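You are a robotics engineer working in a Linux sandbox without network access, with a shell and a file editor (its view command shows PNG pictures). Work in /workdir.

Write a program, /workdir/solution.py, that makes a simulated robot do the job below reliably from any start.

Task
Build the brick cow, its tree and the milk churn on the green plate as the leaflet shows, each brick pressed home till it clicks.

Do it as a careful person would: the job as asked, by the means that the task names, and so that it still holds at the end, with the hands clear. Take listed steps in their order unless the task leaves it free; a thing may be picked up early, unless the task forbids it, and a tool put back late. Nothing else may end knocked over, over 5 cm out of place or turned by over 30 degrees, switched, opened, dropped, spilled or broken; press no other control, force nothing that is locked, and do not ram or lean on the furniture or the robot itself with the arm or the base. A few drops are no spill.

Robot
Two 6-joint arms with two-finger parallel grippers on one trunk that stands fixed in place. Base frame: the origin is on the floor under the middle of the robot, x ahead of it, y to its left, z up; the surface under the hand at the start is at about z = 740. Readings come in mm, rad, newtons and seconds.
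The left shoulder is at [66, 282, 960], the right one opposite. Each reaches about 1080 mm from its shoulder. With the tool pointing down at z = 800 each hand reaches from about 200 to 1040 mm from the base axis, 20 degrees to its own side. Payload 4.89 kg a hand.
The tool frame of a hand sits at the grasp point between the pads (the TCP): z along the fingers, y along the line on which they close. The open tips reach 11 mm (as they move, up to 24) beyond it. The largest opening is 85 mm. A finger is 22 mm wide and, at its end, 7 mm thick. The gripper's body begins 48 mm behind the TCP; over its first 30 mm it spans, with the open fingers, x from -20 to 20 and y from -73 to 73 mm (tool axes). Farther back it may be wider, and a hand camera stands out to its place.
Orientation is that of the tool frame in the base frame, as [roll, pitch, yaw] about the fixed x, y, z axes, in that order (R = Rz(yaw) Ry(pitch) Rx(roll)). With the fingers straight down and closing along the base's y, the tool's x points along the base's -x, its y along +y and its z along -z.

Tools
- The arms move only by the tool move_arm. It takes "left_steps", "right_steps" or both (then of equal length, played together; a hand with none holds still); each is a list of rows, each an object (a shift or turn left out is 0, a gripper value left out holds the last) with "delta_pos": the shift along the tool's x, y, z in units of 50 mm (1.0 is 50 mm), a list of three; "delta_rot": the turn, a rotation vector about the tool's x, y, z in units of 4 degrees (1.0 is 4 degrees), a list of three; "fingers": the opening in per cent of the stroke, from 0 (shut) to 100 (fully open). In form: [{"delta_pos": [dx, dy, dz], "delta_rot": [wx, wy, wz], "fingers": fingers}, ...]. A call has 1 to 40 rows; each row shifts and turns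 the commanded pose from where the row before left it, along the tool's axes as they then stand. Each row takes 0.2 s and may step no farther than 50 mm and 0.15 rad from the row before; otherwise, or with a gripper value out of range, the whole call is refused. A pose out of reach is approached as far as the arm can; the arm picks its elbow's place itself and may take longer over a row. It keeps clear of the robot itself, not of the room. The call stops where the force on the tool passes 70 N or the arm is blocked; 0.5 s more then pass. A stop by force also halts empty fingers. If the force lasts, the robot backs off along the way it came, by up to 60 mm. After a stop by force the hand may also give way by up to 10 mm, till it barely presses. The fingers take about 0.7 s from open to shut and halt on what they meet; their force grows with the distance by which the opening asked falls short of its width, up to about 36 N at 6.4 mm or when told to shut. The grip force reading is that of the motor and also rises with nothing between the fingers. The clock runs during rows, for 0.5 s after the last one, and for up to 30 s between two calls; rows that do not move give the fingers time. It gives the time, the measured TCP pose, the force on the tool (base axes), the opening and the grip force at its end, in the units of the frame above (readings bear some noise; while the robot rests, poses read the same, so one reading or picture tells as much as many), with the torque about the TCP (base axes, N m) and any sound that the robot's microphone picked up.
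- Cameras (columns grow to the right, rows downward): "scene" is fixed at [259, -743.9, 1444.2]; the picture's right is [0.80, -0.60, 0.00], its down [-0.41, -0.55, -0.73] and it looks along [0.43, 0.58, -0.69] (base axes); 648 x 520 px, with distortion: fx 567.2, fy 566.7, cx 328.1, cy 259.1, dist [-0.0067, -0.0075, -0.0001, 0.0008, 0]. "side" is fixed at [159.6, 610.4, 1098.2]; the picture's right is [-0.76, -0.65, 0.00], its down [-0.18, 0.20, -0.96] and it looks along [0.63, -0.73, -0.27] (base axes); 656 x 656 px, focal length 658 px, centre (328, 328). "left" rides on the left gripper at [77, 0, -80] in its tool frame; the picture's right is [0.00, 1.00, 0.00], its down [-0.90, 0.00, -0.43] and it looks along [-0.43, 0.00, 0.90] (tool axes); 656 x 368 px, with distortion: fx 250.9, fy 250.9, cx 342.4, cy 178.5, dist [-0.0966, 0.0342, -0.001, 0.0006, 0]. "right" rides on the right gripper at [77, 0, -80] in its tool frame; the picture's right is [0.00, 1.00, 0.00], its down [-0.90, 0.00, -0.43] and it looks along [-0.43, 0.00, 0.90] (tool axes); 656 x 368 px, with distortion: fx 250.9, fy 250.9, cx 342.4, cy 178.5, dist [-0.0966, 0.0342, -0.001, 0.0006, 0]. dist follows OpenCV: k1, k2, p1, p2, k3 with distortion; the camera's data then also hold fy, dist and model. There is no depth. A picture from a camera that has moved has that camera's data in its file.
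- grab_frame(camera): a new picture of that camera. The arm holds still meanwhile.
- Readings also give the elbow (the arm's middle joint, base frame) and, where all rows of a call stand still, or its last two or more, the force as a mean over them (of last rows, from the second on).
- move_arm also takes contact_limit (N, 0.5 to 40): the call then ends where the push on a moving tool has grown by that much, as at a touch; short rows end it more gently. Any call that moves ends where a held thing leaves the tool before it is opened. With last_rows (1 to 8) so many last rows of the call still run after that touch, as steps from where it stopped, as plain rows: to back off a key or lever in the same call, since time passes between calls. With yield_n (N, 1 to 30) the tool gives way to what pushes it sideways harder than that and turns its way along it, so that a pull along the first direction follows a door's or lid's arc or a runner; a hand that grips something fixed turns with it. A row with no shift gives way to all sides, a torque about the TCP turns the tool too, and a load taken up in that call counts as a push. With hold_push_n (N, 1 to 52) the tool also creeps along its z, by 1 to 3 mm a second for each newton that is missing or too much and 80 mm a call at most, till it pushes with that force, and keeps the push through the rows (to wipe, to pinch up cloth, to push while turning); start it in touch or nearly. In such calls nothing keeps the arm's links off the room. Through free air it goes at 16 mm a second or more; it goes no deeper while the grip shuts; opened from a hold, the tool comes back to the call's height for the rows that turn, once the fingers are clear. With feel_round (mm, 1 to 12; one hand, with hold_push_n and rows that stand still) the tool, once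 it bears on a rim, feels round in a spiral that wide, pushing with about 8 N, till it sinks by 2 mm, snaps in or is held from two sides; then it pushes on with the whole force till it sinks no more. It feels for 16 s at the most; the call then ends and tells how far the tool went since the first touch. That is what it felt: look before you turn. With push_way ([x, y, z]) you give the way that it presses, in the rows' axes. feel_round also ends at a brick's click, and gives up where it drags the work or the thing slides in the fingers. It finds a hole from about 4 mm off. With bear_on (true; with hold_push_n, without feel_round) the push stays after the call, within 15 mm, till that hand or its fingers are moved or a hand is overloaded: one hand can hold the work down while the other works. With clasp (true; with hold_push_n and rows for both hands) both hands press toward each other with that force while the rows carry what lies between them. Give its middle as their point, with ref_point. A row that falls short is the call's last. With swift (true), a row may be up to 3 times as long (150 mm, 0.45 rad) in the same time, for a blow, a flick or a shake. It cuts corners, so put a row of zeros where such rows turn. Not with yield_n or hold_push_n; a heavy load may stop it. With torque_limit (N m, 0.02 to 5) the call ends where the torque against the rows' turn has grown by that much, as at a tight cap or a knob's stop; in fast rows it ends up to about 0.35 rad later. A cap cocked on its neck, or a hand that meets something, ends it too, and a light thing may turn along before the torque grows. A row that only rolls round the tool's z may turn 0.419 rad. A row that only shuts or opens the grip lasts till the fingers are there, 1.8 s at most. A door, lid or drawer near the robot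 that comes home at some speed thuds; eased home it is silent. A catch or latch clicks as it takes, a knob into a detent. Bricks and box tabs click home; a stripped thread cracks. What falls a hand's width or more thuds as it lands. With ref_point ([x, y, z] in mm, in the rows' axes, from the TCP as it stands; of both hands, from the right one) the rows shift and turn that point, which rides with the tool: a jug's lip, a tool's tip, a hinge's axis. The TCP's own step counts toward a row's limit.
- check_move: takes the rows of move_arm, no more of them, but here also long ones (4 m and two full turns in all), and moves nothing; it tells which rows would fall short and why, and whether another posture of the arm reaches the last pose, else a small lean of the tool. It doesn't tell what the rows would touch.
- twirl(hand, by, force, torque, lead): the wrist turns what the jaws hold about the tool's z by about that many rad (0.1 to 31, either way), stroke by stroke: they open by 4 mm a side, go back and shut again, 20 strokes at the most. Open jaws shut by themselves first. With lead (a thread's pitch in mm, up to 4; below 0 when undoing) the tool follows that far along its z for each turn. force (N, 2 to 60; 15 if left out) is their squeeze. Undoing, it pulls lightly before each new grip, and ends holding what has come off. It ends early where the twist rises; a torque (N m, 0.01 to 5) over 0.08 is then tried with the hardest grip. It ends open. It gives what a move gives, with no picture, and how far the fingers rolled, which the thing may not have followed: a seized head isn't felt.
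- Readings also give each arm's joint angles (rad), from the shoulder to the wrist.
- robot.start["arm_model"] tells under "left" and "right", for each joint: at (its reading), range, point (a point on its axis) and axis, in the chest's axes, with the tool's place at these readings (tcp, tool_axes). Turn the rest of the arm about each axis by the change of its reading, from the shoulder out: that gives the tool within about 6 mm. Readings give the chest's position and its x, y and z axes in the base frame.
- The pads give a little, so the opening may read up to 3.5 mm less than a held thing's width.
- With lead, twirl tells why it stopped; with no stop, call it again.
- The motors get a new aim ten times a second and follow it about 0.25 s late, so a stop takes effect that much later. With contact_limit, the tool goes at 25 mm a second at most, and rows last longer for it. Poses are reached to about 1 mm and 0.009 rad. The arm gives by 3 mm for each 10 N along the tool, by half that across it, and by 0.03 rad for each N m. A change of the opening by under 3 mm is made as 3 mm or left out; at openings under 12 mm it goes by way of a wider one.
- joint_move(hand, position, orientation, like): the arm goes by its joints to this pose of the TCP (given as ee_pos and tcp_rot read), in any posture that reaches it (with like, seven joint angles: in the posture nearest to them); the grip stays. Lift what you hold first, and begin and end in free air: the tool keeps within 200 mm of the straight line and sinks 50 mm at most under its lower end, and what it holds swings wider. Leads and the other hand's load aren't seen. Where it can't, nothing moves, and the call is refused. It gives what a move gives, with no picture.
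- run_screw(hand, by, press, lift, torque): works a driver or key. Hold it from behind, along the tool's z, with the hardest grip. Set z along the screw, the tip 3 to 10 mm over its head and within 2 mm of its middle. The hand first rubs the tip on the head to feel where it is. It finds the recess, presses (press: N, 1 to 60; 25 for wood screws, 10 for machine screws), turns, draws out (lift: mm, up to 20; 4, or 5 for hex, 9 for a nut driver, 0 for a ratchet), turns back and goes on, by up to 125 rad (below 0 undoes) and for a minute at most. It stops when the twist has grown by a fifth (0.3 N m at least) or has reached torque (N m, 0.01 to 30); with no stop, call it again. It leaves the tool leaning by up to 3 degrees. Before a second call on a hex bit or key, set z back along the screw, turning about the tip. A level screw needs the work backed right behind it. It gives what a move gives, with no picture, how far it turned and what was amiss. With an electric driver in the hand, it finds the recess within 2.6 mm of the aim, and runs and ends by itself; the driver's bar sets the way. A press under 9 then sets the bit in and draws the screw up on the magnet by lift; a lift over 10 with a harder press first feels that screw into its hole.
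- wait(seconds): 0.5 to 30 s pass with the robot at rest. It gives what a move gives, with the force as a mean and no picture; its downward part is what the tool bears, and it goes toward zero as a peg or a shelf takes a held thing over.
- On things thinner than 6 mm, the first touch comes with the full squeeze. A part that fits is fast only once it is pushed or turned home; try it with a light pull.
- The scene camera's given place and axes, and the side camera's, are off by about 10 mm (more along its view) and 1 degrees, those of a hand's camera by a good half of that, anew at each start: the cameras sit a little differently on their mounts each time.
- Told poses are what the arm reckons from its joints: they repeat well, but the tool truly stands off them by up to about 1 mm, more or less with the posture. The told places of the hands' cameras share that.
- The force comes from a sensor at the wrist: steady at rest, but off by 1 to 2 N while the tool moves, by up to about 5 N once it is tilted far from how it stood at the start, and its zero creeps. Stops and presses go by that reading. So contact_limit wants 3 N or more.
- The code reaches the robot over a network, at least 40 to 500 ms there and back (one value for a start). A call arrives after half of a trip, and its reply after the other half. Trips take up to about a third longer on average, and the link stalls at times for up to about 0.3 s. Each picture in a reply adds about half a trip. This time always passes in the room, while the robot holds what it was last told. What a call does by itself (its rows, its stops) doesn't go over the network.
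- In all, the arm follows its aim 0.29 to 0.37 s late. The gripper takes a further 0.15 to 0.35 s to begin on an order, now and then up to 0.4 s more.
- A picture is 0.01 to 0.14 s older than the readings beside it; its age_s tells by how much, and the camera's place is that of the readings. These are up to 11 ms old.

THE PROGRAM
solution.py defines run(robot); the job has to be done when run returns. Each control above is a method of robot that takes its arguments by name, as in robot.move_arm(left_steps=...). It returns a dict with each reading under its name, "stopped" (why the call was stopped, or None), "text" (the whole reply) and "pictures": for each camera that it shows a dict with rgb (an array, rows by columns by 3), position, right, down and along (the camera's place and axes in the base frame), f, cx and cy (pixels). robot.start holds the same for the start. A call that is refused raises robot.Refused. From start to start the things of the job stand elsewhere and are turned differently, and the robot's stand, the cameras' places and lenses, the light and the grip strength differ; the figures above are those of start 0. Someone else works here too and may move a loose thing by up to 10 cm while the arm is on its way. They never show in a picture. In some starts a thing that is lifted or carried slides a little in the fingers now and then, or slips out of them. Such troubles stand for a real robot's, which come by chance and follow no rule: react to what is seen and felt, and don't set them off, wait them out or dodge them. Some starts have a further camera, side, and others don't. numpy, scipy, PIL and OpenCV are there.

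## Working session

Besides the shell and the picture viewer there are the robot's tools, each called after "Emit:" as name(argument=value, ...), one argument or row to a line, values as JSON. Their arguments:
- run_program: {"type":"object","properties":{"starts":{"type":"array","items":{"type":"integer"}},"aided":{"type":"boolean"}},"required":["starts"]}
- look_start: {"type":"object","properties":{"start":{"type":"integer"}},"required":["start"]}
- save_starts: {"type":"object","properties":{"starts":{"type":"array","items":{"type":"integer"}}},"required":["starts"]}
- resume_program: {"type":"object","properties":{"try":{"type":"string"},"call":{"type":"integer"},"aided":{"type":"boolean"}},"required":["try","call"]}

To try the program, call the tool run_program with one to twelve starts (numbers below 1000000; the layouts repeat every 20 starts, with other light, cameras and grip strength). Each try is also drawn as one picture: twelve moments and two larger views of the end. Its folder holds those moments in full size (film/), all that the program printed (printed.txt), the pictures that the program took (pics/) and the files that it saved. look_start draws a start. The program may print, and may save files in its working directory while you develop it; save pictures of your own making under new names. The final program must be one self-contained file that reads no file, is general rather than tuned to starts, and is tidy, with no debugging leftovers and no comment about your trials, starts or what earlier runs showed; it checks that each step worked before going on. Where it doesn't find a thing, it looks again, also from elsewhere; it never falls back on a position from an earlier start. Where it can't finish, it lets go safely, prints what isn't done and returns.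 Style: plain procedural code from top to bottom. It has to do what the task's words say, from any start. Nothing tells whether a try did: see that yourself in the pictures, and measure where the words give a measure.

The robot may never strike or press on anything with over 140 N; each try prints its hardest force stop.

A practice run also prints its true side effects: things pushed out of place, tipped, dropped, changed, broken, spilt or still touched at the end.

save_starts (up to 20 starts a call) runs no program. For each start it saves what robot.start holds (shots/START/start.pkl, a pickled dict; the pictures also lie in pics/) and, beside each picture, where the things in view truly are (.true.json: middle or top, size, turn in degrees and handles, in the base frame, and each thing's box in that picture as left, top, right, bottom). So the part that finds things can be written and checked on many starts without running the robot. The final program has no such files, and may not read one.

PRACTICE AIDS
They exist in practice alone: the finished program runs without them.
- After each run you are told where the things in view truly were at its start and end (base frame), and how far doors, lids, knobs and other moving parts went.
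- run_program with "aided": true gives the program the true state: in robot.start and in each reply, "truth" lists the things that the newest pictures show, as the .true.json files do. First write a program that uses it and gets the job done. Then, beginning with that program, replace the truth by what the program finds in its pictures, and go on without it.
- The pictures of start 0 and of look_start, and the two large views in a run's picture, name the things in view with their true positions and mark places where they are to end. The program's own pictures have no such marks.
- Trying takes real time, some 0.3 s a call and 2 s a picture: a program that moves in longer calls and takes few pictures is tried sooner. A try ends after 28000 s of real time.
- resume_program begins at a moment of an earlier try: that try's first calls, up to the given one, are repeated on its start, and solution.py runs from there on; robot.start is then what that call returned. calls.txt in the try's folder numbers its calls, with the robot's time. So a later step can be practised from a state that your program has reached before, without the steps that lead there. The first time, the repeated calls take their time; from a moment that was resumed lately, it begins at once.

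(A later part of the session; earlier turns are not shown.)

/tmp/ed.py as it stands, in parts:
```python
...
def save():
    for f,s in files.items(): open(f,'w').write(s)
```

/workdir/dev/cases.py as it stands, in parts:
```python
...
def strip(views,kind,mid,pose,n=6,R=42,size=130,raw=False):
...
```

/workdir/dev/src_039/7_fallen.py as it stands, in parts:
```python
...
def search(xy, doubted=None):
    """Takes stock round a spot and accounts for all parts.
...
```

Emit:
run_program(
  starts=[1000,1001,1002,1003,1004,1005,1006,1007,1008,1009,1010,1011],
)

```text
start 1000: the program ran to its end; ended at 961 s after 582 calls; force stops 0; side effects: none; picture: runs/040_start1000/film.png
truly, at the start (base frame, mm): green base plate middle [662.0, -116.0, 745.0], turned 34.0 degrees; black two-by-two brick middle [726.0, 323.0, 752.0], turned -10.0 degrees; black two-by-two brick middle [663.0, -407.0, 752.0], turned -46.0 degrees; white two-by-two brick middle [694.0, -486.0, 752.0], turned 137.0 degrees; white two-by-two brick middle [917.0, 185.0, 752.0], turned 135.0 degrees; white two-by-six brick middle [937.0, 48.0, 752.0], turned 92.0 degrees; brown two-by-two brick middle [727.0, 46.0, 752.0], turned 88.0 degrees; white two-by-two brick middle [590.0, 152.0, 752.0], turned -167.0 degrees; brown two-by-three brick middle [675.0, 220.0, 752.0], turned 168.0 degrees; white two-by-four building plate middle [803.0, 44.0, 745.0], turned -130.0 degrees; red two-by-three brick middle [637.0, 55.0, 752.0], turned 40.0 degrees; white two-by-four brick middle [661.0, -343.0, 752.0], turned -171.0 degrees; brown two-by-four brick middle [829.0, 183.0, 752.0], turned 179.0 degrees; pink two-by-two sloped brick middle [626.0, -562.0, 752.0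], turned 172.0 degrees; yellow round brick middle [570.0, -513.0, 752.0], turned 98.0 degrees; yellow round brick middle [720.0, -266.0, 752.0], turned 82.0 degrees
truly, at the end (base frame, mm): green base plate middle [662.0, -118.0, 745.0], turned 33.0 degrees; black two-by-two brick middle [658.0, -82.0, 758.0], turned -57.0 degrees; black two-by-two brick middle [712.0, -47.0, 758.0], turned 33.0 degrees; white two-by-two brick middle [658.0, -82.0, 777.0], turned -147.0 degrees; white two-by-two brick middle [685.0, -65.0, 816.0], turned -147.0 degrees; white two-by-six brick middle [685.0, -65.0, 797.0], turned -147.0 degrees; brown two-by-two brick middle [712.0, -47.0, 816.0], turned 33.0 degrees; white two-by-two brick middle [712.0, -47.0, 777.0], turned 123.0 degrees; brown two-by-three brick middle [652.0, -87.0, 816.0], turned -147.0 degrees; white two-by-four building plate middle [699.0, -56.0, 829.0], turned -147.0 degrees; red two-by-three brick middle [652.0, -87.0, 835.0], turned 33.0 degrees; white two-by-four brick middle [645.0, -91.0, 854.0], turned -147.0 degrees; brown two-by-four brick middle [658.0, -83.0, 873.0], turned 123.0 degrees; pink two-by-two sloped brick middle [632.0, -100.0, 873.0], turned -147.0 degrees; yellow round brick middle [639.0, -67.0, 893.0], turned 161.0 degrees; yellow round brick middle [665.0, -107.0, 893.0], turned 99.0 degrees
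The cow, the tree and the churn are built.

start 1001: the program ran to its end; ended at 1047 s after 712 calls; force stops 0; side effects: none; picture: runs/040_start1001/film.png
truly, at the start (base frame, mm): green base plate middle [757.0, -238.0, 745.0], turned -7.0 degrees; black two-by-two brick middle [842.0, 182.0, 752.0], turned 177.0 degrees; black two-by-two brick middle [734.0, -591.0, 752.0], turned -116.0 degrees; white two-by-two brick middle [608.0, -173.0, 752.0], turned 91.0 degrees; white two-by-two brick middle [547.0, 126.0, 752.0], turned -177.0 degrees; white two-by-six brick middle [687.0, 190.0, 752.0], turned -93.0 degrees; brown two-by-two brick middle [566.0, 208.0, 752.0], turned 122.0 degrees; white two-by-two brick middle [819.0, 80.0, 752.0], turned -118.0 degrees; brown two-by-three brick middle [541.0, -53.0, 752.0], turned -41.0 degrees; white two-by-four building plate middle [523.0, -156.0, 745.0], turned -87.0 degrees; red two-by-three brick middle [694.0, 41.0, 752.0], turned -20.0 degrees; white two-by-four brick middle [538.0, -470.0, 752.0], turned -89.0 degrees; brown two-by-four brick middle [616.0, 381.0, 752.0], turned -73.0 degrees; pink two-by-two sloped brick middle [516.0, -379.0, 752.0], turned -148.0 degrees; yellow round brick middle [717.0, -347.0, 752.0], turned 152.0 degrees; yellow round brick middle [683.0, -365.0, 752.0], turned 88.0 degrees
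truly, at the end (base frame, mm): green base plate middle [761.0, -238.0, 745.0], turned -7.0 degrees; black two-by-two brick middle [781.0, -208.0, 758.0], turned 173.0 degrees; black two-by-two brick middle [844.0, -217.0, 758.0], turned -97.0 degrees; white two-by-two brick middle [845.0, -217.0, 777.0], turned 83.0 degrees; white two-by-two brick middle [781.0, -208.0, 777.0], turned 173.0 degrees; white two-by-six brick middle [813.0, -212.0, 797.0], turned 173.0 degrees; brown two-by-two brick middle [845.0, -217.0, 816.0], turned 83.0 degrees; white two-by-two brick middle [813.0, -212.0, 816.0], turned 173.0 degrees; brown two-by-three brick middle [773.0, -207.0, 816.0], turned -7.0 degrees; white two-by-four building plate middle [829.0, -214.0, 829.0], turned 173.0 degrees; red two-by-three brick middle [773.0, -207.0, 835.0], turned -7.0 degrees; white two-by-four brick middle [765.0, -206.0, 854.0], turned -7.0 degrees; brown two-by-four brick middle [781.0, -208.0, 873.0], turned 83.0 degrees; pink two-by-two sloped brick middle [749.0, -204.0, 874.0], turned 173.0 degrees; yellow round brick middle [776.0, -184.0, 893.0], turned 174.0 degrees; yellow round brick middle [770.0, -231.0, 893.0], turned 97.0 degrees
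The cow, the tree and the churn are built.

start 1002: the program ran to its end; ended at 903 s after 546 calls; force stops 0; side effects: none; picture: runs/040_start1002/film.png
truly, at the start (base frame, mm): green base plate middle [739.0, -240.0, 745.0], turned 5.0 degrees; black two-by-two brick middle [533.0, -205.0, 752.0], turned 116.0 degrees; black two-by-two brick middle [473.0, -107.0, 752.0], turned 135.0 degrees; white two-by-two brick middle [772.0, -90.0, 752.0], turned 75.0 degrees; white two-by-two brick middle [703.0, -9.0, 752.0], turned 46.0 degrees; white two-by-six brick middle [592.0, 134.0, 752.0], turned 64.0 degrees; brown two-by-two brick middle [650.0, 281.0, 752.0], turned -30.0 degrees; white two-by-two brick middle [501.0, 333.0, 752.0], turned -142.0 degrees; brown two-by-three brick middle [488.0, 49.0, 752.0], turned 133.0 degrees; white two-by-four building plate middle [572.0, -90.0, 745.0], turned 139.0 degrees; red two-by-three brick middle [670.0, -126.0, 752.0], turned 93.0 degrees; white two-by-four brick middle [577.0, -576.0, 752.0], turned 67.0 degrees; brown two-by-four brick middle [775.0, 190.0, 752.0], turned 127.0 degrees; pink two-by-two sloped brick middle [521.0, -280.0, 752.0], turned -26.0 degrees; yellow round brick middle [497.0, -367.0, 752.0], turned 156.0 degrees; yellow round brick middle [748.0, -612.0, 752.0], turned -85.0 degrees
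truly, at the end (base frame, mm): green base plate middle [738.0, -240.0, 745.0], turned 4.0 degrees; black two-by-two brick middle [816.0, -202.0, 758.0], turned 94.0 degrees; black two-by-two brick middle [752.0, -207.0, 758.0], turned 94.0 degrees; white two-by-two brick middle [752.0, -207.0, 777.0], turned 94.0 degrees; white two-by-two brick middle [816.0, -202.0, 777.0], turned 4.0 degrees; white two-by-six brick middle [784.0, -205.0, 797.0], turned 4.0 degrees; brown two-by-two brick middle [816.0, -202.0, 816.0], turned 4.0 degrees; white two-by-two brick middle [784.0, -205.0, 816.0], turned 94.0 degrees; brown two-by-three brick middle [744.0, -207.0, 816.0], turned -176.0 degrees; white two-by-four building plate middle [800.0, -203.0, 829.0], turned -176.0 degrees; red two-by-three brick middle [744.0, -207.0, 835.0], turned 4.0 degrees; white two-by-four brick middle [736.0, -208.0, 854.0], turned -176.0 degrees; brown two-by-four brick middle [752.0, -207.0, 873.0], turned 94.0 degrees; pink two-by-two sloped brick middle [720.0, -209.0, 873.0], turned -176.0 degrees; yellow round brick middle [746.0, -231.0, 893.0], turned -178.0 degrees; yellow round brick middle [742.0, -183.0, 893.0], turned -51.0 degrees
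The cow, the tree and the churn are built.

start 1003: the program ran to its end; ended at 885 s after 596 calls; force stops 0; side effects: none; picture: runs/040_start1003/film.png
truly, at the start (base frame, mm): green base plate middle [762.0, -158.0, 745.0], turned -93.0 degrees; black two-by-two brick middle [646.0, -135.0, 752.0], turned -118.0 degrees; black two-by-two brick middle [642.0, -304.0, 752.0], turned 130.0 degrees; white two-by-two brick middle [878.0, -377.0, 752.0], turned 23.0 degrees; white two-by-two brick middle [816.0, 83.0, 752.0], turned -141.0 degrees; white two-by-six brick middle [871.0, 302.0, 752.0], turned -167.0 degrees; brown two-by-two brick middle [892.0, 137.0, 752.0], turned 177.0 degrees; white two-by-two brick middle [922.0, 47.0, 752.0], turned -25.0 degrees; brown two-by-three brick middle [635.0, 47.0, 752.0], turned 73.0 degrees; white two-by-four building plate middle [631.0, 157.0, 745.0], turned -54.0 degrees; red two-by-three brick middle [731.0, 14.0, 752.0], turned -2.0 degrees; white two-by-four brick middle [828.0, -577.0, 752.0], turned 51.0 degrees; brown two-by-four brick middle [734.0, 316.0, 752.0], turned 74.0 degrees; pink two-by-two sloped brick middle [625.0, -230.0, 752.0], turned 80.0 degrees; yellow round brick middle [891.0, -326.0, 752.0], turned -152.0 degrees; yellow round brick middle [731.0, -575.0, 752.0], turned 155.0 degrees
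truly, at the end (base frame, mm): green base plate middle [760.0, -155.0, 745.0], turned -94.0 degrees; black two-by-two brick middle [729.0, -137.0, 758.0], turned -94.0 degrees; black two-by-two brick middle [733.0, -73.0, 758.0], turned 86.0 degrees; white two-by-two brick middle [733.0, -73.0, 777.0], turned -4.0 degrees; white two-by-two brick middle [729.0, -137.0, 777.0], turned -94.0 degrees; white two-by-six brick middle [731.0, -105.0, 797.0], turned 86.0 degrees; brown two-by-two brick middle [733.0, -73.0, 816.0], turned 176.0 degrees; white two-by-two brick middle [731.0, -105.0, 816.0], turned -94.0 degrees; brown two-by-three brick middle [728.0, -145.0, 816.0], turned 86.0 degrees; white two-by-four building plate middle [732.0, -89.0, 829.0], turned -94.0 degrees; red two-by-three brick middle [729.0, -145.0, 835.0], turned -94.0 degrees; white two-by-four brick middle [728.0, -153.0, 854.0], turned 86.0 degrees; brown two-by-four brick middle [729.0, -137.0, 873.0], turned -4.0 degrees; pink two-by-two sloped brick middle [727.0, -169.0, 873.0], turned -94.0 degrees; yellow round brick middle [753.0, -146.0, 892.0], turned -143.0 degrees; yellow round brick middle [705.0, -143.0, 893.0], turned -178.0 degrees
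The cow, the tree and the churn are built.

start 1004: the program ran to its end; ended at 887 s after 527 calls; force stops 0; side effects: none; picture: runs/040_start1004/film.png
truly, at the start (base frame, mm): green base plate middle [558.0, -150.0, 745.0], turned -89.0 degrees; black two-by-two brick middle [698.0, -210.0, 752.0], turned 148.0 degrees; black two-by-two brick middle [451.0, -384.0, 752.0], turned -39.0 degrees; white two-by-two brick middle [427.0, -80.0, 752.0], turned 155.0 degrees; white two-by-two brick middle [675.0, -147.0, 752.0], turned -173.0 degrees; white two-by-six brick middle [495.0, 225.0, 752.0], turned 81.0 degrees; brown two-by-two brick middle [684.0, -10.0, 752.0], turned -132.0 degrees; white two-by-two brick middle [630.0, 69.0, 752.0], turned -178.0 degrees; brown two-by-three brick middle [692.0, 217.0, 752.0], turned -9.0 degrees; white two-by-four building plate middle [435.0, 388.0, 745.0], turned -142.0 degrees; red two-by-three brick middle [485.0, 47.0, 752.0], turned 178.0 degrees; white two-by-four brick middle [631.0, -324.0, 752.0], turned -10.0 degrees; brown two-by-four brick middle [518.0, 350.0, 752.0], turned 118.0 degrees; pink two-by-two sloped brick middle [599.0, -465.0, 752.0], turned 134.0 degrees; yellow round brick middle [531.0, -295.0, 752.0], turned 142.0 degrees; yellow round brick middle [589.0, -592.0, 752.0], turned 85.0 degrees
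truly, at the end (base frame, mm): green base plate middle [559.0, -149.0, 745.0], turned -89.0 degrees; black two-by-two brick middle [591.0, -164.0, 758.0], turned -179.0 degrees; black two-by-two brick middle [592.0, -228.0, 758.0], turned 1.0 degrees; white two-by-two brick middle [592.0, -196.0, 816.0], turned -179.0 degrees; white two-by-two brick middle [593.0, -228.0, 777.0], turned -179.0 degrees; white two-by-six brick middle [592.0, -196.0, 797.0], turned 91.0 degrees; brown two-by-two brick middle [593.0, -228.0, 816.0], turned -179.0 degrees; white two-by-two brick middle [591.0, -164.0, 777.0], turned -179.0 degrees; brown two-by-three brick middle [591.0, -156.0, 816.0], turned -89.0 degrees; white two-by-four building plate middle [592.0, -212.0, 829.0], turned 91.0 degrees; red two-by-three brick middle [591.0, -156.0, 835.0], turned 91.0 degrees; white two-by-four brick middle [591.0, -148.0, 854.0], turned 91.0 degrees; brown two-by-four brick middle [592.0, -164.0, 873.0], turned -179.0 degrees; pink two-by-two sloped brick middle [591.0, -132.0, 873.0], turned 91.0 degrees; yellow round brick middle [615.0, -156.0, 893.0], turned 142.0 degrees; yellow round brick middle [567.0, -156.0, 893.0], turned 116.0 degrees
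The cow, the tree and the churn are built.

start 1005: the program ran to its end; ended at 1199 s after 690 calls; force stops 0; side effects: none; picture: runs/040_start1005/film.png
truly, at the start (base frame, mm): green base plate middle [845.0, -119.0, 745.0], turned -117.0 degrees; black two-by-two brick middle [707.0, -11.0, 752.0], turned 95.0 degrees; black two-by-two brick middle [820.0, -315.0, 752.0], turned 153.0 degrees; white two-by-two brick middle [757.0, -601.0, 752.0], turned -29.0 degrees; white two-by-two brick middle [672.0, 285.0, 752.0], turned -172.0 degrees; white two-by-six brick middle [960.0, 198.0, 752.0], turned -4.0 degrees; brown two-by-two brick middle [758.0, 78.0, 752.0], turned -80.0 degrees; white two-by-two brick middle [815.0, 126.0, 752.0], turned -14.0 degrees; brown two-by-three brick middle [817.0, 245.0, 752.0], turned 65.0 degrees; white two-by-four building plate middle [836.0, 378.0, 745.0], turned 107.0 degrees; red two-by-three brick middle [894.0, 92.0, 752.0], turned 53.0 degrees; white two-by-four brick middle [742.0, -305.0, 752.0], turned 5.0 degrees; brown two-by-four brick middle [646.0, 111.0, 752.0], turned -33.0 degrees; pink two-by-two sloped brick middle [888.0, -270.0, 752.0], turned -111.0 degrees; yellow round brick middle [674.0, -456.0, 752.0], turned -172.0 degrees; yellow round brick middle [723.0, -460.0, 752.0], turned -91.0 degrees
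truly, at the end (base frame, mm): green base plate middle [848.0, -123.0, 745.0], turned -118.0 degrees; black two-by-two brick middle [857.0, -37.0, 758.0], turned 62.0 degrees; black two-by-two brick middle [827.0, -94.0, 758.0], turned 152.0 degrees; white two-by-two brick middle [857.0, -37.0, 777.0], turned -28.0 degrees; white two-by-two brick middle [842.0, -65.0, 816.0], turned -118.0 degrees; white two-by-six brick middle [842.0, -65.0, 797.0], turned 62.0 degrees; brown two-by-two brick middle [857.0, -37.0, 816.0], turned 152.0 degrees; white two-by-two brick middle [827.0, -94.0, 777.0], turned -28.0 degrees; brown two-by-three brick middle [823.0, -101.0, 816.0], turned 62.0 degrees; white two-by-four building plate middle [850.0, -51.0, 829.0], turned -118.0 degrees; red two-by-three brick middle [823.0, -101.0, 835.0], turned 62.0 degrees; white two-by-four brick middle [820.0, -108.0, 854.0], turned 62.0 degrees; brown two-by-four brick middle [827.0, -94.0, 873.0], turned -28.0 degrees; pink two-by-two sloped brick middle [812.0, -122.0, 873.0], turned -118.0 degrees; yellow round brick middle [802.0, -89.0, 893.0], turned -144.0 degrees; yellow round brick middle [845.0, -112.0, 893.0], turned -88.0 degrees
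The cow, the tree and the churn are built.

start 1006: the program ran to its end; ended at 1051 s after 600 calls; force stops 0; side effects: none; picture: runs/040_start1006/film.png
truly, at the start (base frame, mm): green base plate middle [580.0, -153.0, 745.0], turned -89.0 degrees; black two-by-two brick middle [603.0, 363.0, 752.0], turned 40.0 degrees; black two-by-two brick middle [688.0, -230.0, 752.0], turned 75.0 degrees; white two-by-two brick middle [423.0, -235.0, 752.0], turned -179.0 degrees; white two-by-two brick middle [577.0, 49.0, 752.0], turned -60.0 degrees; white two-by-six brick middle [667.0, 229.0, 752.0], turned 3.0 degrees; brown two-by-two brick middle [603.0, -15.0, 752.0], turned -138.0 degrees; white two-by-two brick middle [503.0, 214.0, 752.0], turned -2.0 degrees; brown two-by-three brick middle [505.0, 116.0, 752.0], turned 12.0 degrees; white two-by-four building plate middle [457.0, 320.0, 745.0], turned -83.0 degrees; red two-by-three brick middle [502.0, -15.0, 752.0], turned -98.0 degrees; white two-by-four brick middle [471.0, -383.0, 752.0], turned 27.0 degrees; brown two-by-four brick middle [417.0, -70.0, 752.0], turned -85.0 degrees; pink two-by-two sloped brick middle [512.0, -535.0, 752.0], turned 122.0 degrees; yellow round brick middle [683.0, -316.0, 752.0], turned 174.0 degrees; yellow round brick middle [429.0, -137.0, 752.0], turned 32.0 degrees
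truly, at the end (base frame, mm): green base plate middle [580.0, -151.0, 745.0], turned -90.0 degrees; black two-by-two brick middle [612.0, -167.0, 758.0], turned -90.0 degrees; black two-by-two brick middle [612.0, -231.0, 758.0], turned 90.0 degrees; white two-by-two brick middle [612.0, -199.0, 816.0], turned -180.0 degrees; white two-by-two brick middle [612.0, -167.0, 777.0], turned 0.0 degrees; white two-by-six brick middle [612.0, -199.0, 797.0], turned -90.0 degrees; brown two-by-two brick middle [612.0, -231.0, 816.0], turned -90.0 degrees; white two-by-two brick middle [612.0, -231.0, 777.0], turned 0.0 degrees; brown two-by-three brick middle [612.0, -159.0, 816.0], turned -90.0 degrees; white two-by-four building plate middle [612.0, -215.0, 829.0], turned -90.0 degrees; red two-by-three brick middle [612.0, -159.0, 835.0], turned -90.0 degrees; white two-by-four brick middle [612.0, -151.0, 854.0], turned 90.0 degrees; brown two-by-four brick middle [613.0, -167.0, 873.0], turned -180.0 degrees; pink two-by-two sloped brick middle [613.0, -135.0, 873.0], turned 90.0 degrees; yellow round brick middle [637.0, -159.0, 892.0], turned 174.0 degrees; yellow round brick middle [589.0, -159.0, 893.0], turned -2.0 degrees
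The cow, the tree and the churn are built.

start 1007: the program ran to its end; ended at 855 s after 542 calls; force stops 0; side effects: none; picture: runs/040_start1007/film.png
truly, at the start (base frame, mm): green base plate middle [665.0, -219.0, 745.0], turned -3.0 degrees; black two-by-two brick middle [463.0, 161.0, 752.0], turned 127.0 degrees; black two-by-two brick middle [488.0, -367.0, 752.0], turned 114.0 degrees; white two-by-two brick middle [507.0, -89.0, 752.0], turned 5.0 degrees; white two-by-two brick middle [661.0, 305.0, 752.0], turned 28.0 degrees; white two-by-six brick middle [530.0, 105.0, 752.0], turned 72.0 degrees; brown two-by-two brick middle [695.0, 7.0, 752.0], turned -15.0 degrees; white two-by-two brick middle [632.0, -4.0, 752.0], turned 49.0 degrees; brown two-by-three brick middle [498.0, 231.0, 752.0], turned 114.0 degrees; white two-by-four building plate middle [737.0, 208.0, 745.0], turned 19.0 degrees; red two-by-three brick middle [567.0, -44.0, 752.0], turned 99.0 degrees; white two-by-four brick middle [594.0, -391.0, 752.0], turned -102.0 degrees; brown two-by-four brick middle [577.0, 331.0, 752.0], turned 110.0 degrees; pink two-by-two sloped brick middle [572.0, -495.0, 752.0], turned 127.0 degrees; yellow round brick middle [478.0, -476.0, 752.0], turned 147.0 degrees; yellow round brick middle [485.0, -563.0, 752.0], turned -120.0 degrees
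truly, at the end (base frame, mm): green base plate middle [663.0, -218.0, 745.0], turned -3.0 degrees; black two-by-two brick middle [745.0, -191.0, 758.0], turned 87.0 degrees; black two-by-two brick middle [681.0, -187.0, 758.0], turned 87.0 degrees; white two-by-two brick middle [745.0, -191.0, 777.0], turned -3.0 degrees; white two-by-two brick middle [713.0, -189.0, 816.0], turned -3.0 degrees; white two-by-six brick middle [713.0, -189.0, 797.0], turned -3.0 degrees; brown two-by-two brick middle [745.0, -191.0, 816.0], turned -3.0 degrees; white two-by-two brick middle [681.0, -187.0, 777.0], turned -3.0 degrees; brown two-by-three brick middle [673.0, -186.0, 816.0], turned 177.0 degrees; white two-by-four building plate middle [729.0, -190.0, 829.0], turned -3.0 degrees; red two-by-three brick middle [673.0, -186.0, 835.0], turned 177.0 degrees; white two-by-four brick middle [665.0, -186.0, 854.0], turned 177.0 degrees; brown two-by-four brick middle [681.0, -187.0, 873.0], turned 87.0 degrees; pink two-by-two sloped brick middle [649.0, -185.0, 873.0], turned 177.0 degrees; yellow round brick middle [672.0, -210.0, 893.0], turned 156.0 degrees; yellow round brick middle [675.0, -162.0, 893.0], turned -63.0 degrees
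The cow, the tree and the churn are built.

start 1008: the program ran to its end; ended at 1139 s after 619 calls; force stops 0; side effects: none; picture: runs/040_start1008/film.png
truly, at the start (base frame, mm): green base plate middle [708.0, -101.0, 745.0], turned -89.0 degrees; black two-by-two brick middle [590.0, -64.0, 752.0], turned -22.0 degrees; black two-by-two brick middle [713.0, -523.0, 752.0], turned -150.0 degrees; white two-by-two brick middle [819.0, -261.0, 752.0], turned -73.0 degrees; white two-by-two brick middle [901.0, 234.0, 752.0], turned 46.0 degrees; white two-by-six brick middle [840.0, -131.0, 752.0], turned -116.0 degrees; brown two-by-two brick middle [834.0, 16.0, 752.0], turned -17.0 degrees; white two-by-two brick middle [696.0, 253.0, 752.0], turned -92.0 degrees; brown two-by-three brick middle [613.0, 328.0, 752.0], turned -170.0 degrees; white two-by-four building plate middle [853.0, 95.0, 745.0], turned 103.0 degrees; red two-by-three brick middle [697.0, 82.0, 752.0], turned 6.0 degrees; white two-by-four brick middle [615.0, -462.0, 752.0], turned 29.0 degrees; brown two-by-four brick middle [628.0, 153.0, 752.0], turned -81.0 degrees; pink two-by-two sloped brick middle [844.0, -386.0, 752.0], turned 28.0 degrees; yellow round brick middle [727.0, -262.0, 752.0], turned -174.0 degrees; yellow round brick middle [814.0, -207.0, 752.0], turned 150.0 degrees
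truly, at the end (base frame, mm): green base plate middle [705.0, -101.0, 745.0], turned -89.0 degrees; black two-by-two brick middle [672.0, -85.0, 758.0], turned 1.0 degrees; black two-by-two brick middle [671.0, -21.0, 758.0], turned -89.0 degrees; white two-by-two brick middle [672.0, -21.0, 777.0], turned -89.0 degrees; white two-by-two brick middle [672.0, -53.0, 816.0], turned 1.0 degrees; white two-by-six brick middle [672.0, -53.0, 797.0], turned -89.0 degrees; brown two-by-two brick middle [672.0, -21.0, 816.0], turned 1.0 degrees; white two-by-two brick middle [672.0, -85.0, 777.0], turned -89.0 degrees; brown two-by-three brick middle [673.0, -93.0, 816.0], turned 91.0 degrees; white two-by-four building plate middle [672.0, -37.0, 829.0], turned 91.0 degrees; red two-by-three brick middle [673.0, -93.0, 835.0], turned -89.0 degrees; white two-by-four brick middle [673.0, -101.0, 854.0], turned 91.0 degrees; brown two-by-four brick middle [673.0, -85.0, 873.0], turned -179.0 degrees; pink two-by-two sloped brick middle [674.0, -117.0, 873.0], turned -89.0 degrees; yellow round brick middle [697.0, -92.0, 892.0], turned 170.0 degrees; yellow round brick middle [649.0, -93.0, 893.0], turned 152.0 degrees
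The cow, the tree and the churn are built.

start 1009: the program ran to its end; ended at 1063 s after 636 calls; force stops 0; side effects: none; picture: runs/040_start1009/film.png
truly, at the start (base frame, mm): green base plate middle [600.0, -33.0, 745.0], turned -165.0 degrees; black two-by-two brick middle [658.0, 100.0, 752.0], turned -71.0 degrees; black two-by-two brick middle [758.0, -1.0, 752.0], turned -51.0 degrees; white two-by-two brick middle [562.0, -165.0, 752.0], turned -118.0 degrees; white two-by-two brick middle [820.0, 433.0, 752.0], turned -102.0 degrees; white two-by-six brick middle [835.0, -72.0, 752.0], turned 178.0 degrees; brown two-by-two brick middle [628.0, 166.0, 752.0], turned -76.0 degrees; white two-by-two brick middle [550.0, 485.0, 752.0], turned 165.0 degrees; brown two-by-three brick middle [576.0, 101.0, 752.0], turned -169.0 degrees; white two-by-four building plate middle [881.0, 139.0, 745.0], turned -29.0 degrees; red two-by-three brick middle [754.0, 134.0, 752.0], turned 47.0 degrees; white two-by-four brick middle [582.0, -264.0, 752.0], turned 101.0 degrees; brown two-by-four brick middle [733.0, 401.0, 752.0], turned 17.0 degrees; pink two-by-two sloped brick middle [691.0, -287.0, 752.0], turned -69.0 degrees; yellow round brick middle [522.0, -221.0, 752.0], turned 38.0 degrees; yellow round brick middle [532.0, -277.0, 752.0], turned -78.0 degrees
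truly, at the end (base frame, mm): green base plate middle [602.0, -30.0, 745.0], turned -166.0 degrees; black two-by-two brick middle [610.0, 5.0, 758.0], turned -76.0 degrees; black two-by-two brick middle [672.0, 21.0, 758.0], turned -76.0 degrees; white two-by-two brick middle [672.0, 21.0, 777.0], turned -76.0 degrees; white two-by-two brick middle [610.0, 5.0, 777.0], turned -76.0 degrees; white two-by-six brick middle [641.0, 13.0, 797.0], turned -165.0 degrees; brown two-by-two brick middle [672.0, 21.0, 816.0], turned -76.0 degrees; white two-by-two brick middle [641.0, 13.0, 816.0], turned -165.0 degrees; brown two-by-three brick middle [602.0, 3.0, 816.0], turned -165.0 degrees; white two-by-four building plate middle [656.0, 17.0, 829.0], turned 15.0 degrees; red two-by-three brick middle [602.0, 3.0, 835.0], turned 15.0 degrees; white two-by-four brick middle [594.0, 1.0, 854.0], turned -166.0 degrees; brown two-by-four brick middle [610.0, 5.0, 873.0], turned -75.0 degrees; pink two-by-two sloped brick middle [579.0, -3.0, 873.0], turned -165.0 degrees; yellow round brick middle [608.0, -20.0, 893.0], turned 83.0 degrees; yellow round brick middle [596.0, 27.0, 893.0], turned -31.0 degrees
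The cow, the tree and the churn are built.

start 1010: the program ran to its end; ended at 789 s after 548 calls; force stops 0; side effects: none; picture: runs/040_start1010/film.png
truly, at the start (base frame, mm): green base plate middle [663.0, -253.0, 745.0], turned 97.0 degrees; black two-by-two brick middle [580.0, -87.0, 752.0], turned -60.0 degrees; black two-by-two brick middle [486.0, -287.0, 752.0], turned 171.0 degrees; white two-by-two brick middle [585.0, -543.0, 752.0], turned -138.0 degrees; white two-by-two brick middle [487.0, 153.0, 752.0], turned -136.0 degrees; white two-by-six brick middle [465.0, 41.0, 752.0], turned -9.0 degrees; brown two-by-two brick middle [479.0, -73.0, 752.0], turned 74.0 degrees; white two-by-two brick middle [656.0, -80.0, 752.0], turned 20.0 degrees; brown two-by-three brick middle [590.0, 50.0, 752.0], turned -90.0 degrees; white two-by-four building plate middle [704.0, 203.0, 745.0], turned 127.0 degrees; red two-by-three brick middle [514.0, -164.0, 752.0], turned -174.0 degrees; white two-by-four brick middle [440.0, -547.0, 752.0], turned 80.0 degrees; brown two-by-four brick middle [501.0, 330.0, 752.0], turned -179.0 degrees; pink two-by-two sloped brick middle [567.0, -450.0, 752.0], turned 9.0 degrees; yellow round brick middle [411.0, -294.0, 752.0], turned -4.0 degrees; yellow round brick middle [545.0, -220.0, 752.0], turned 45.0 degrees
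truly, at the end (base frame, mm): green base plate middle [662.0, -252.0, 745.0], turned 97.0 degrees; black two-by-two brick middle [629.0, -239.0, 758.0], turned -84.0 degrees; black two-by-two brick middle [621.0, -176.0, 758.0], turned -173.0 degrees; white two-by-two brick middle [625.0, -208.0, 816.0], turned 7.0 degrees; white two-by-two brick middle [629.0, -239.0, 777.0], turned -173.0 degrees; white two-by-six brick middle [625.0, -208.0, 797.0], turned 97.0 degrees; brown two-by-two brick middle [622.0, -176.0, 816.0], turned 97.0 degrees; white two-by-two brick middle [621.0, -176.0, 777.0], turned 7.0 degrees; brown two-by-three brick middle [630.0, -247.0, 816.0], turned 97.0 degrees; white two-by-four building plate middle [624.0, -192.0, 829.0], turned 97.0 degrees; red two-by-three brick middle [630.0, -247.0, 835.0], turned 97.0 degrees; white two-by-four brick middle [631.0, -255.0, 854.0], turned 97.0 degrees; brown two-by-four brick middle [630.0, -240.0, 873.0], turned -173.0 degrees; pink two-by-two sloped brick middle [633.0, -271.0, 873.0], turned -83.0 degrees; yellow round brick middle [607.0, -250.0, 893.0], turned -14.0 degrees; yellow round brick middle [654.0, -245.0, 892.0], turned 61.0 degrees
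The cow, the tree and the churn are built.

start 1011: the program ran to its end; ended at 938 s after 513 calls; force stops 0; side effects: none; picture: runs/040_start1011/film.png
truly, at the start (base frame, mm): green base plate middle [586.0, -73.0, 745.0], turned -87.0 degrees; black two-by-two brick middle [453.0, -99.0, 752.0], turned -77.0 degrees; black two-by-two brick middle [752.0, 23.0, 752.0], turned -99.0 degrees; white two-by-two brick middle [670.0, -301.0, 752.0], turned 119.0 degrees; white two-by-two brick middle [508.0, 126.0, 752.0], turned -102.0 degrees; white two-by-six brick middle [537.0, 248.0, 752.0], turned -81.0 degrees; brown two-by-two brick middle [551.0, 391.0, 752.0], turned 20.0 degrees; white two-by-two brick middle [488.0, 461.0, 752.0], turned -66.0 degrees; brown two-by-three brick middle [468.0, 239.0, 752.0], turned 143.0 degrees; white two-by-four building plate middle [681.0, 111.0, 745.0], turned 11.0 degrees; red two-by-three brick middle [845.0, 190.0, 752.0], turned -50.0 degrees; white two-by-four brick middle [508.0, -543.0, 752.0], turned 87.0 degrees; brown two-by-four brick middle [815.0, 282.0, 752.0], turned 173.0 degrees; pink two-by-two sloped brick middle [581.0, -352.0, 752.0], turned -74.0 degrees; yellow round brick middle [693.0, -151.0, 752.0], turned 107.0 degrees; yellow round brick middle [714.0, -402.0, 752.0], turned 31.0 degrees
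truly, at the end (base frame, mm): green base plate middle [585.0, -72.0, 745.0], turned -87.0 degrees; black two-by-two brick middle [622.0, -150.0, 758.0], turned -87.0 degrees; black two-by-two brick middle [618.0, -86.0, 758.0], turned -86.0 degrees; white two-by-two brick middle [622.0, -150.0, 777.0], turned 93.0 degrees; white two-by-two brick middle [618.0, -86.0, 777.0], turned -177.0 degrees; white two-by-six brick middle [620.0, -118.0, 797.0], turned -87.0 degrees; brown two-by-two brick middle [622.0, -150.0, 816.0], turned 3.0 degrees; white two-by-two brick middle [620.0, -118.0, 816.0], turned -177.0 degrees; brown two-by-three brick middle [618.0, -78.0, 816.0], turned 93.0 degrees; white two-by-four building plate middle [621.0, -134.0, 829.0], turned -87.0 degrees; red two-by-three brick middle [618.0, -78.0, 835.0], turned -87.0 degrees; white two-by-four brick middle [617.0, -70.0, 854.0], turned -87.0 degrees; brown two-by-four brick middle [619.0, -85.0, 873.0], turned -177.0 degrees; pink two-by-two sloped brick middle [617.0, -54.0, 873.0], turned 93.0 degrees; yellow round brick middle [594.0, -79.0, 893.0], turned 128.0 degrees; yellow round brick middle [642.0, -76.0, 892.0], turned 64.0 degrees
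The cow, the tree and the churn are built.
```

```bash
cd /workdir; ls runs/040_start1001 runs/040_start1001/film; ls runs/040_start1001/pics | tail -4; cat runs/040_start1001/pics/$(ls runs/040_start1001/pics | grep json | tail -1) | head -c 600; grep -v "move_arm$\|grab_frame$" runs/040_start1001/calls.txt | head
```

```text
runs/040_start1001:
calls.txt
film
film.png
pics
printed.txt
solution.py

runs/040_start1001/film:
00_0s.png
01_37s.png
02_80s.png
03_128s.png
04_181s.png
05_250s.png
06_347s.png
07_478s.png
08_658s.png
09_769s.png
10_901s.png
11_1047s.png
750_right.json
750_right.png
753_right.json
753_right.png
{"position": [642.5, -254.7, 972.2], "right": [0.1236, 0.9923, 0.0071], "down": [0.8962, -0.1148, 0.4284], "along": [0.426, -0.0465, -0.9035], "f": 250.9, "cx": 342.4, "cy": 178.5, "fy": 250.9, "dist": [-0.0966, 0.0342, -0.001, 0.0006, 0], "model": "radial", "age_s": 0.042}
```

```bash
cd /workdir && cat > dev/ends.py <<'E'
import sys,glob,json,numpy as np
from PIL import Image, ImageDraw
runs=sorted(glob.glob('/workdir/runs/%s_*'%sys.argv[1]))
W,H=400,300
out=Image.new('RGB',(4*W,3*H))
for i,r in enumerate(runs):
    im=Image.open(sorted(glob.glob(r+'/film/*.png'))[-1]).convert('RGB'); a=np.asarray(im).astype(float)
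    g=(a[...,1]>1.5*a[...,0])&(a[...,1]>1.2*a[...,2])&(a[...,1]>30)
    y,x=np.nonzero(g); cx,cy=np.median(x),np.median(y)-25
    t=im.crop((int(cx-90),int(cy-68),int(cx+90),int(cy+67))).resize((W,H),Image.LANCZOS)
    ImageDraw.Draw(t).text((4,4),r.split('start')[1],fill=(255,0,0)); out.paste(t,(i%4*W,i//4*H))
out.save('/tmp/ends.png')
E
python3 dev/ends.py 040
```

```text
(no output)
```

View /tmp/ends.png

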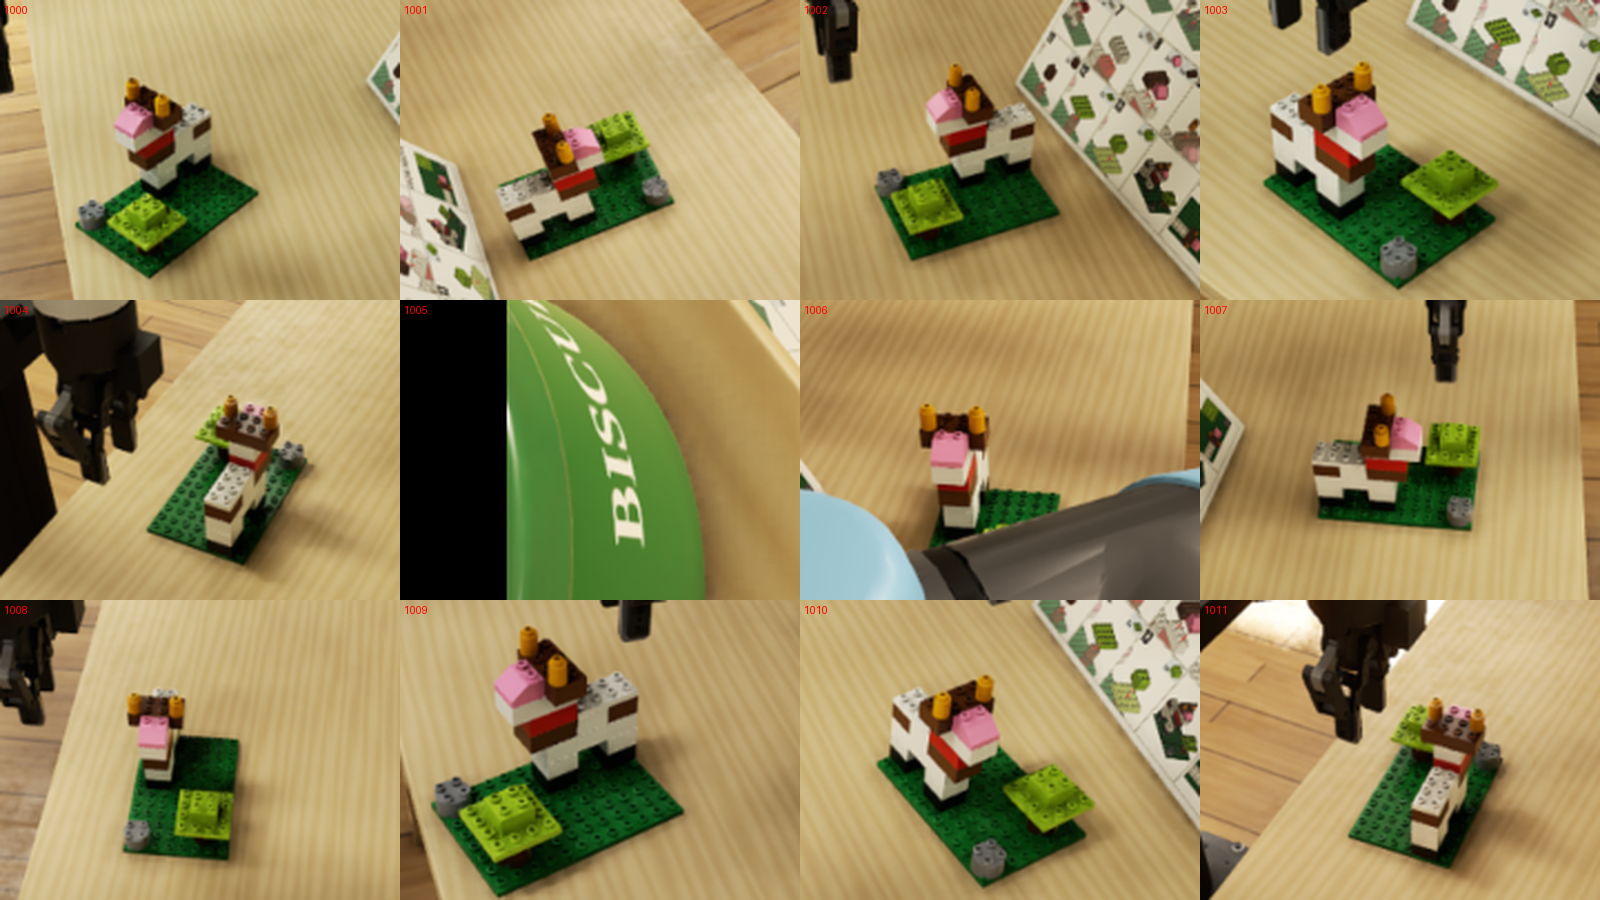

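```bash
cd /workdir && python3 - <<'E'
from PIL import Image
import glob
out=Image.new('RGB',(1280,800))
for i,r in enumerate(('1005','1006')):
    im=Image.open(f'runs/040_start{r}/film.png').convert('RGB')
    out.paste(im.crop((0,600,1280,1000)),(0,400*i))
out.save('/tmp/two.png')
E
```

```text
(no output)
```

View /tmp/two.png

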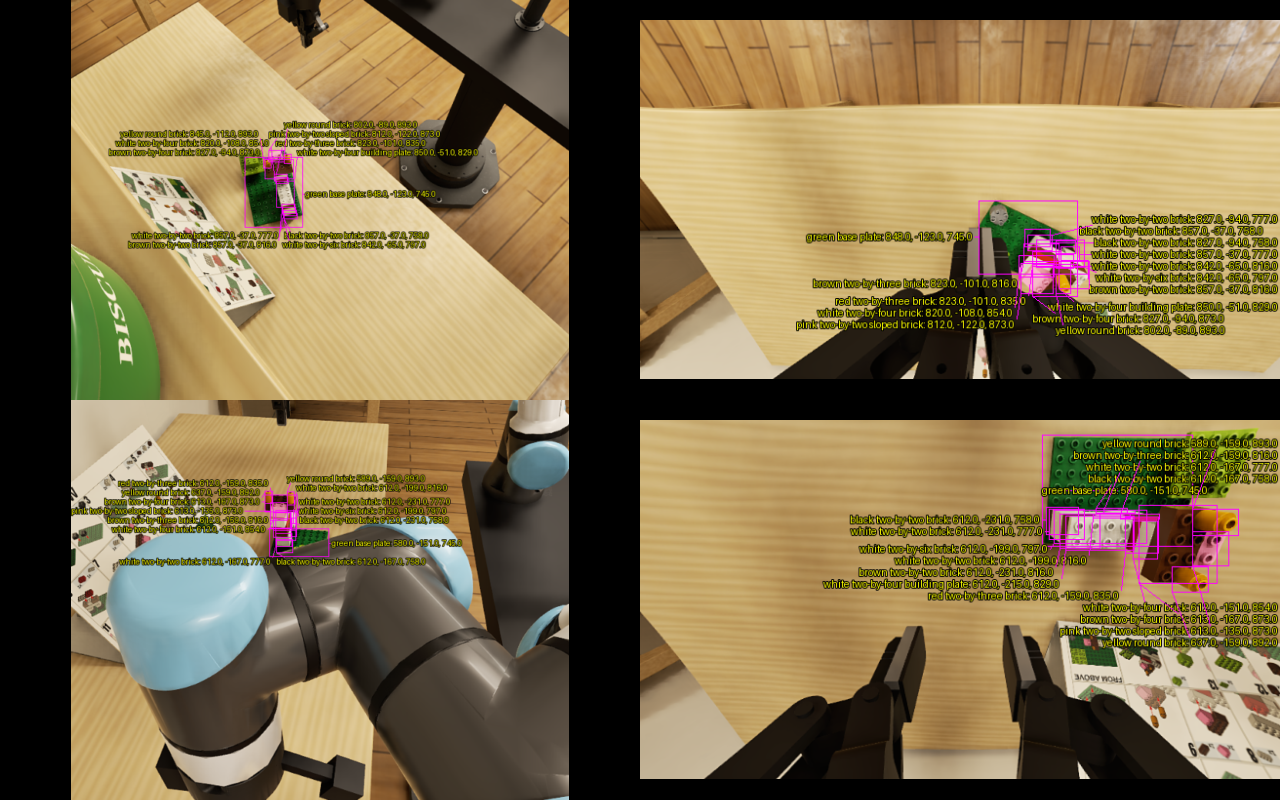

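```bash
cd /workdir && python3 - <<'E'
from PIL import Image
import glob
out=Image.new('RGB',(1312,736))
im=Image.open(sorted(glob.glob('runs/040_start1005/film/*.png'))[-1]).convert('RGB')
out.paste(im.crop((170,170,370,310)).resize((526,368),Image.LANCZOS),(0,0))
p=sorted(glob.glob('runs/040_start1005/pics/*.png'))[-1]; print(p); out.paste(Image.open(p).convert('RGB'),(656,0))
ps=sorted(glob.glob('runs/040_start1006/pics/*.png')); print(ps[-4],ps[-1])
out.paste(Image.open(ps[-4]).convert('RGB'),(0,368)); out.paste(Image.open(ps[-1]).convert('RGB'),(656,368))
out.save('/tmp/two.png')
E
```

```text
runs/040_start1005/pics/737_right.png
runs/040_start1006/pics/622_right.png runs/040_start1006/pics/643_right.png
```

View /tmp/two.png

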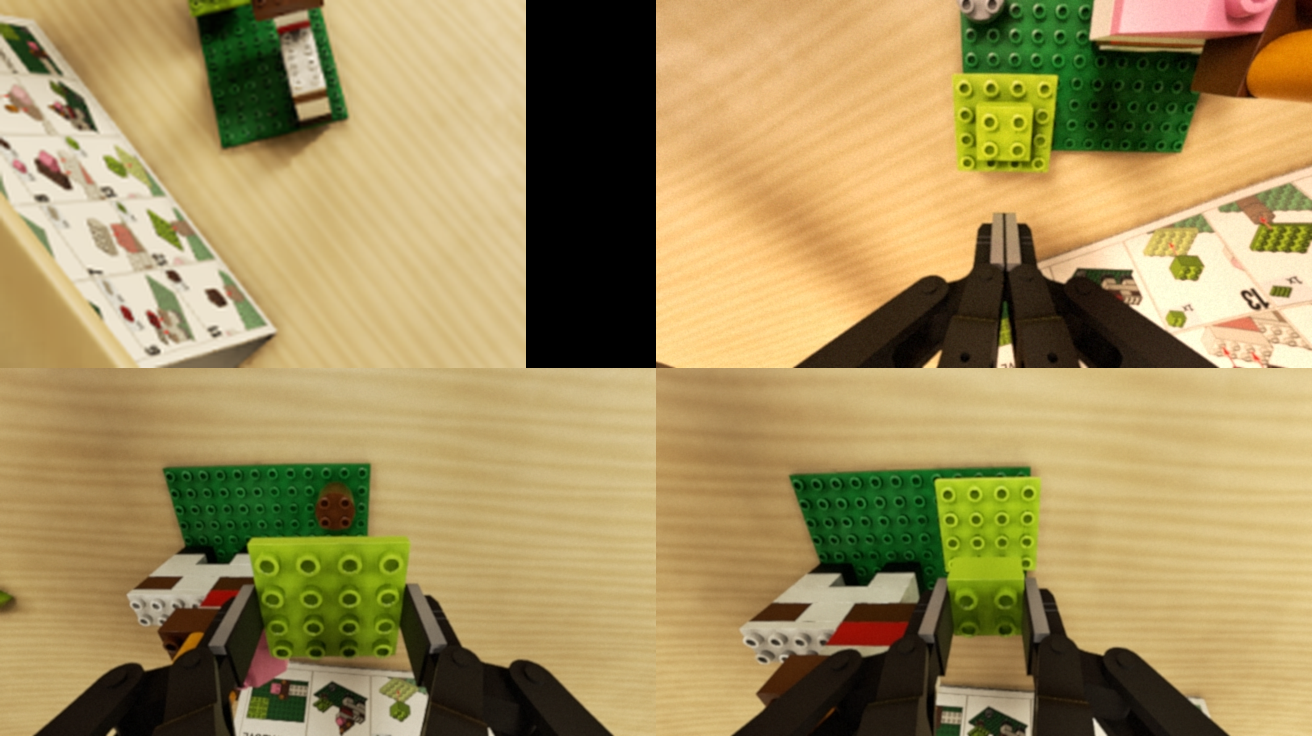

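```bash
cd /workdir && python3 - <<'E'
from PIL import Image
import glob,json,numpy as np
fs=sorted(glob.glob('runs/040_start1006/film/*.png')); ps=sorted(glob.glob('runs/040_start1006/pics/*.png'))
out=Image.new('RGB',(1312,736))
out.paste(Image.open(fs[-2]).convert('RGB').resize((459,368)),(0,0))
out.paste(Image.open(ps[-7]).convert('RGB'),(656,0))
out.paste(Image.open(ps[-10]).convert('RGB'),(0,368))
out.paste(Image.open('runs/040_start1006/film.png').convert('RGB').crop((1030,620,1280,760)).resize((656,368),Image.LANCZOS),(656,368))
out.save('/tmp/two.png')
# six pictures in a row, two calls apart, after the start-up = a look round for a moved or fallen part
for r in sorted(glob.glob('runs/040_*')):
    c=[l.split()[-1] for l in open(r+'/calls.txt') if l.strip()]
    s=''.join('g' if x=='grab_frame' else 'm' for x in c)
    import re
    print(r[-4:],s.count('g'),[(m.start(),m.group().count('g')) for m in re.finditer(r'(g(m{1,3})){5,}',s) if m.start()>20 and re.search('gmgmgm',m.group())])
E
```

```text
1000 121 [(148, 16)]
1001 152 [(494, 13), (539, 18), (591, 9)]
1002 103 []
1003 117 [(226, 8), (248, 9)]
1004 99 []
1005 125 [(235, 15)]
1006 112 [(89, 9)]
1007 101 []
1008 131 [(94, 12), (132, 15)]
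1009 141 [(482, 13), (527, 15)]
1010 106 [(102, 10)]
1011 106 []
```

View /tmp/two.png

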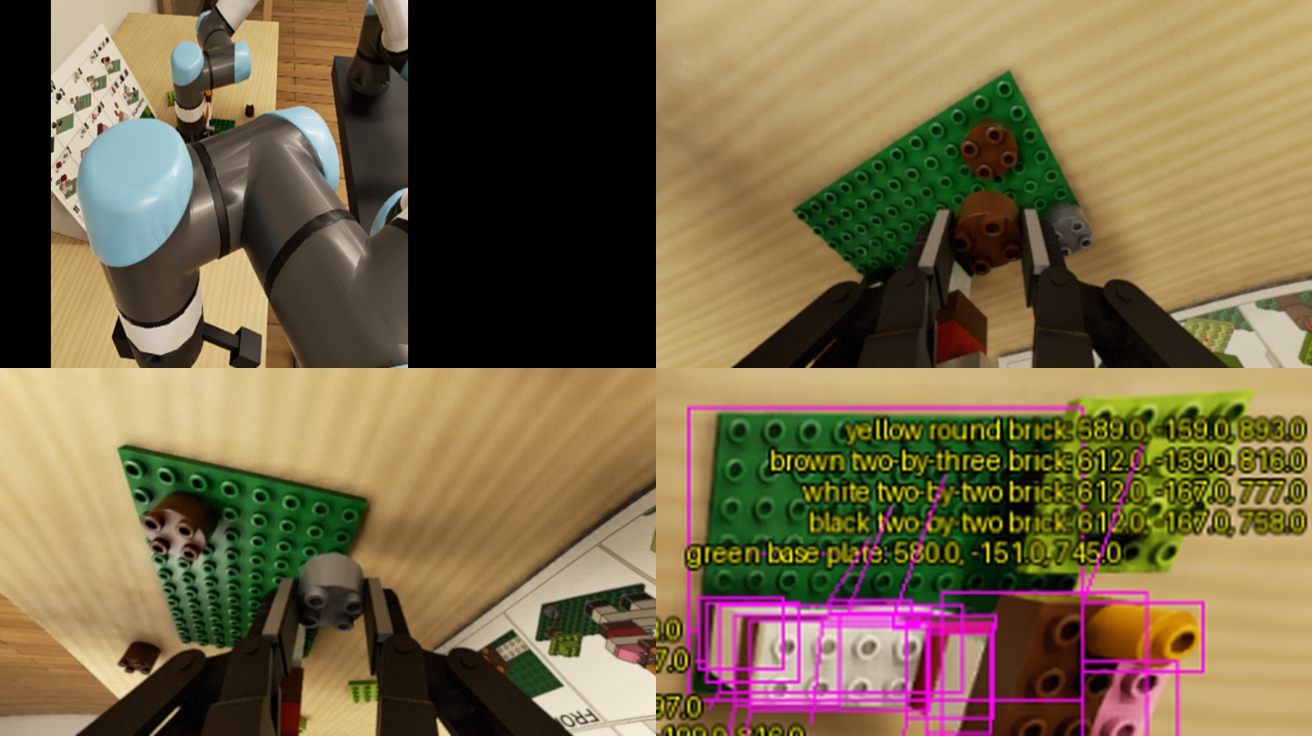

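```bash
cd /workdir; cmp solution.py dev/final_040.py && python3 - <<'E'
import symtable,builtins
src=open('solution.py').read(); top=symtable.symtable(src,'s','exec')
known={s.get_name() for s in top.get_symbols() if s.is_assigned() or s.is_imported() or s.is_namespace()}|set(dir(builtins))
def walk(t):
    for s in t.get_symbols():
        if s.is_global() and s.is_referenced() and s.get_name() not in known: print('undefined',t.get_name(),s.get_name())
    for c in t.get_children(): walk(c)
walk(top); print('checked')
E
```

```text
checked
```

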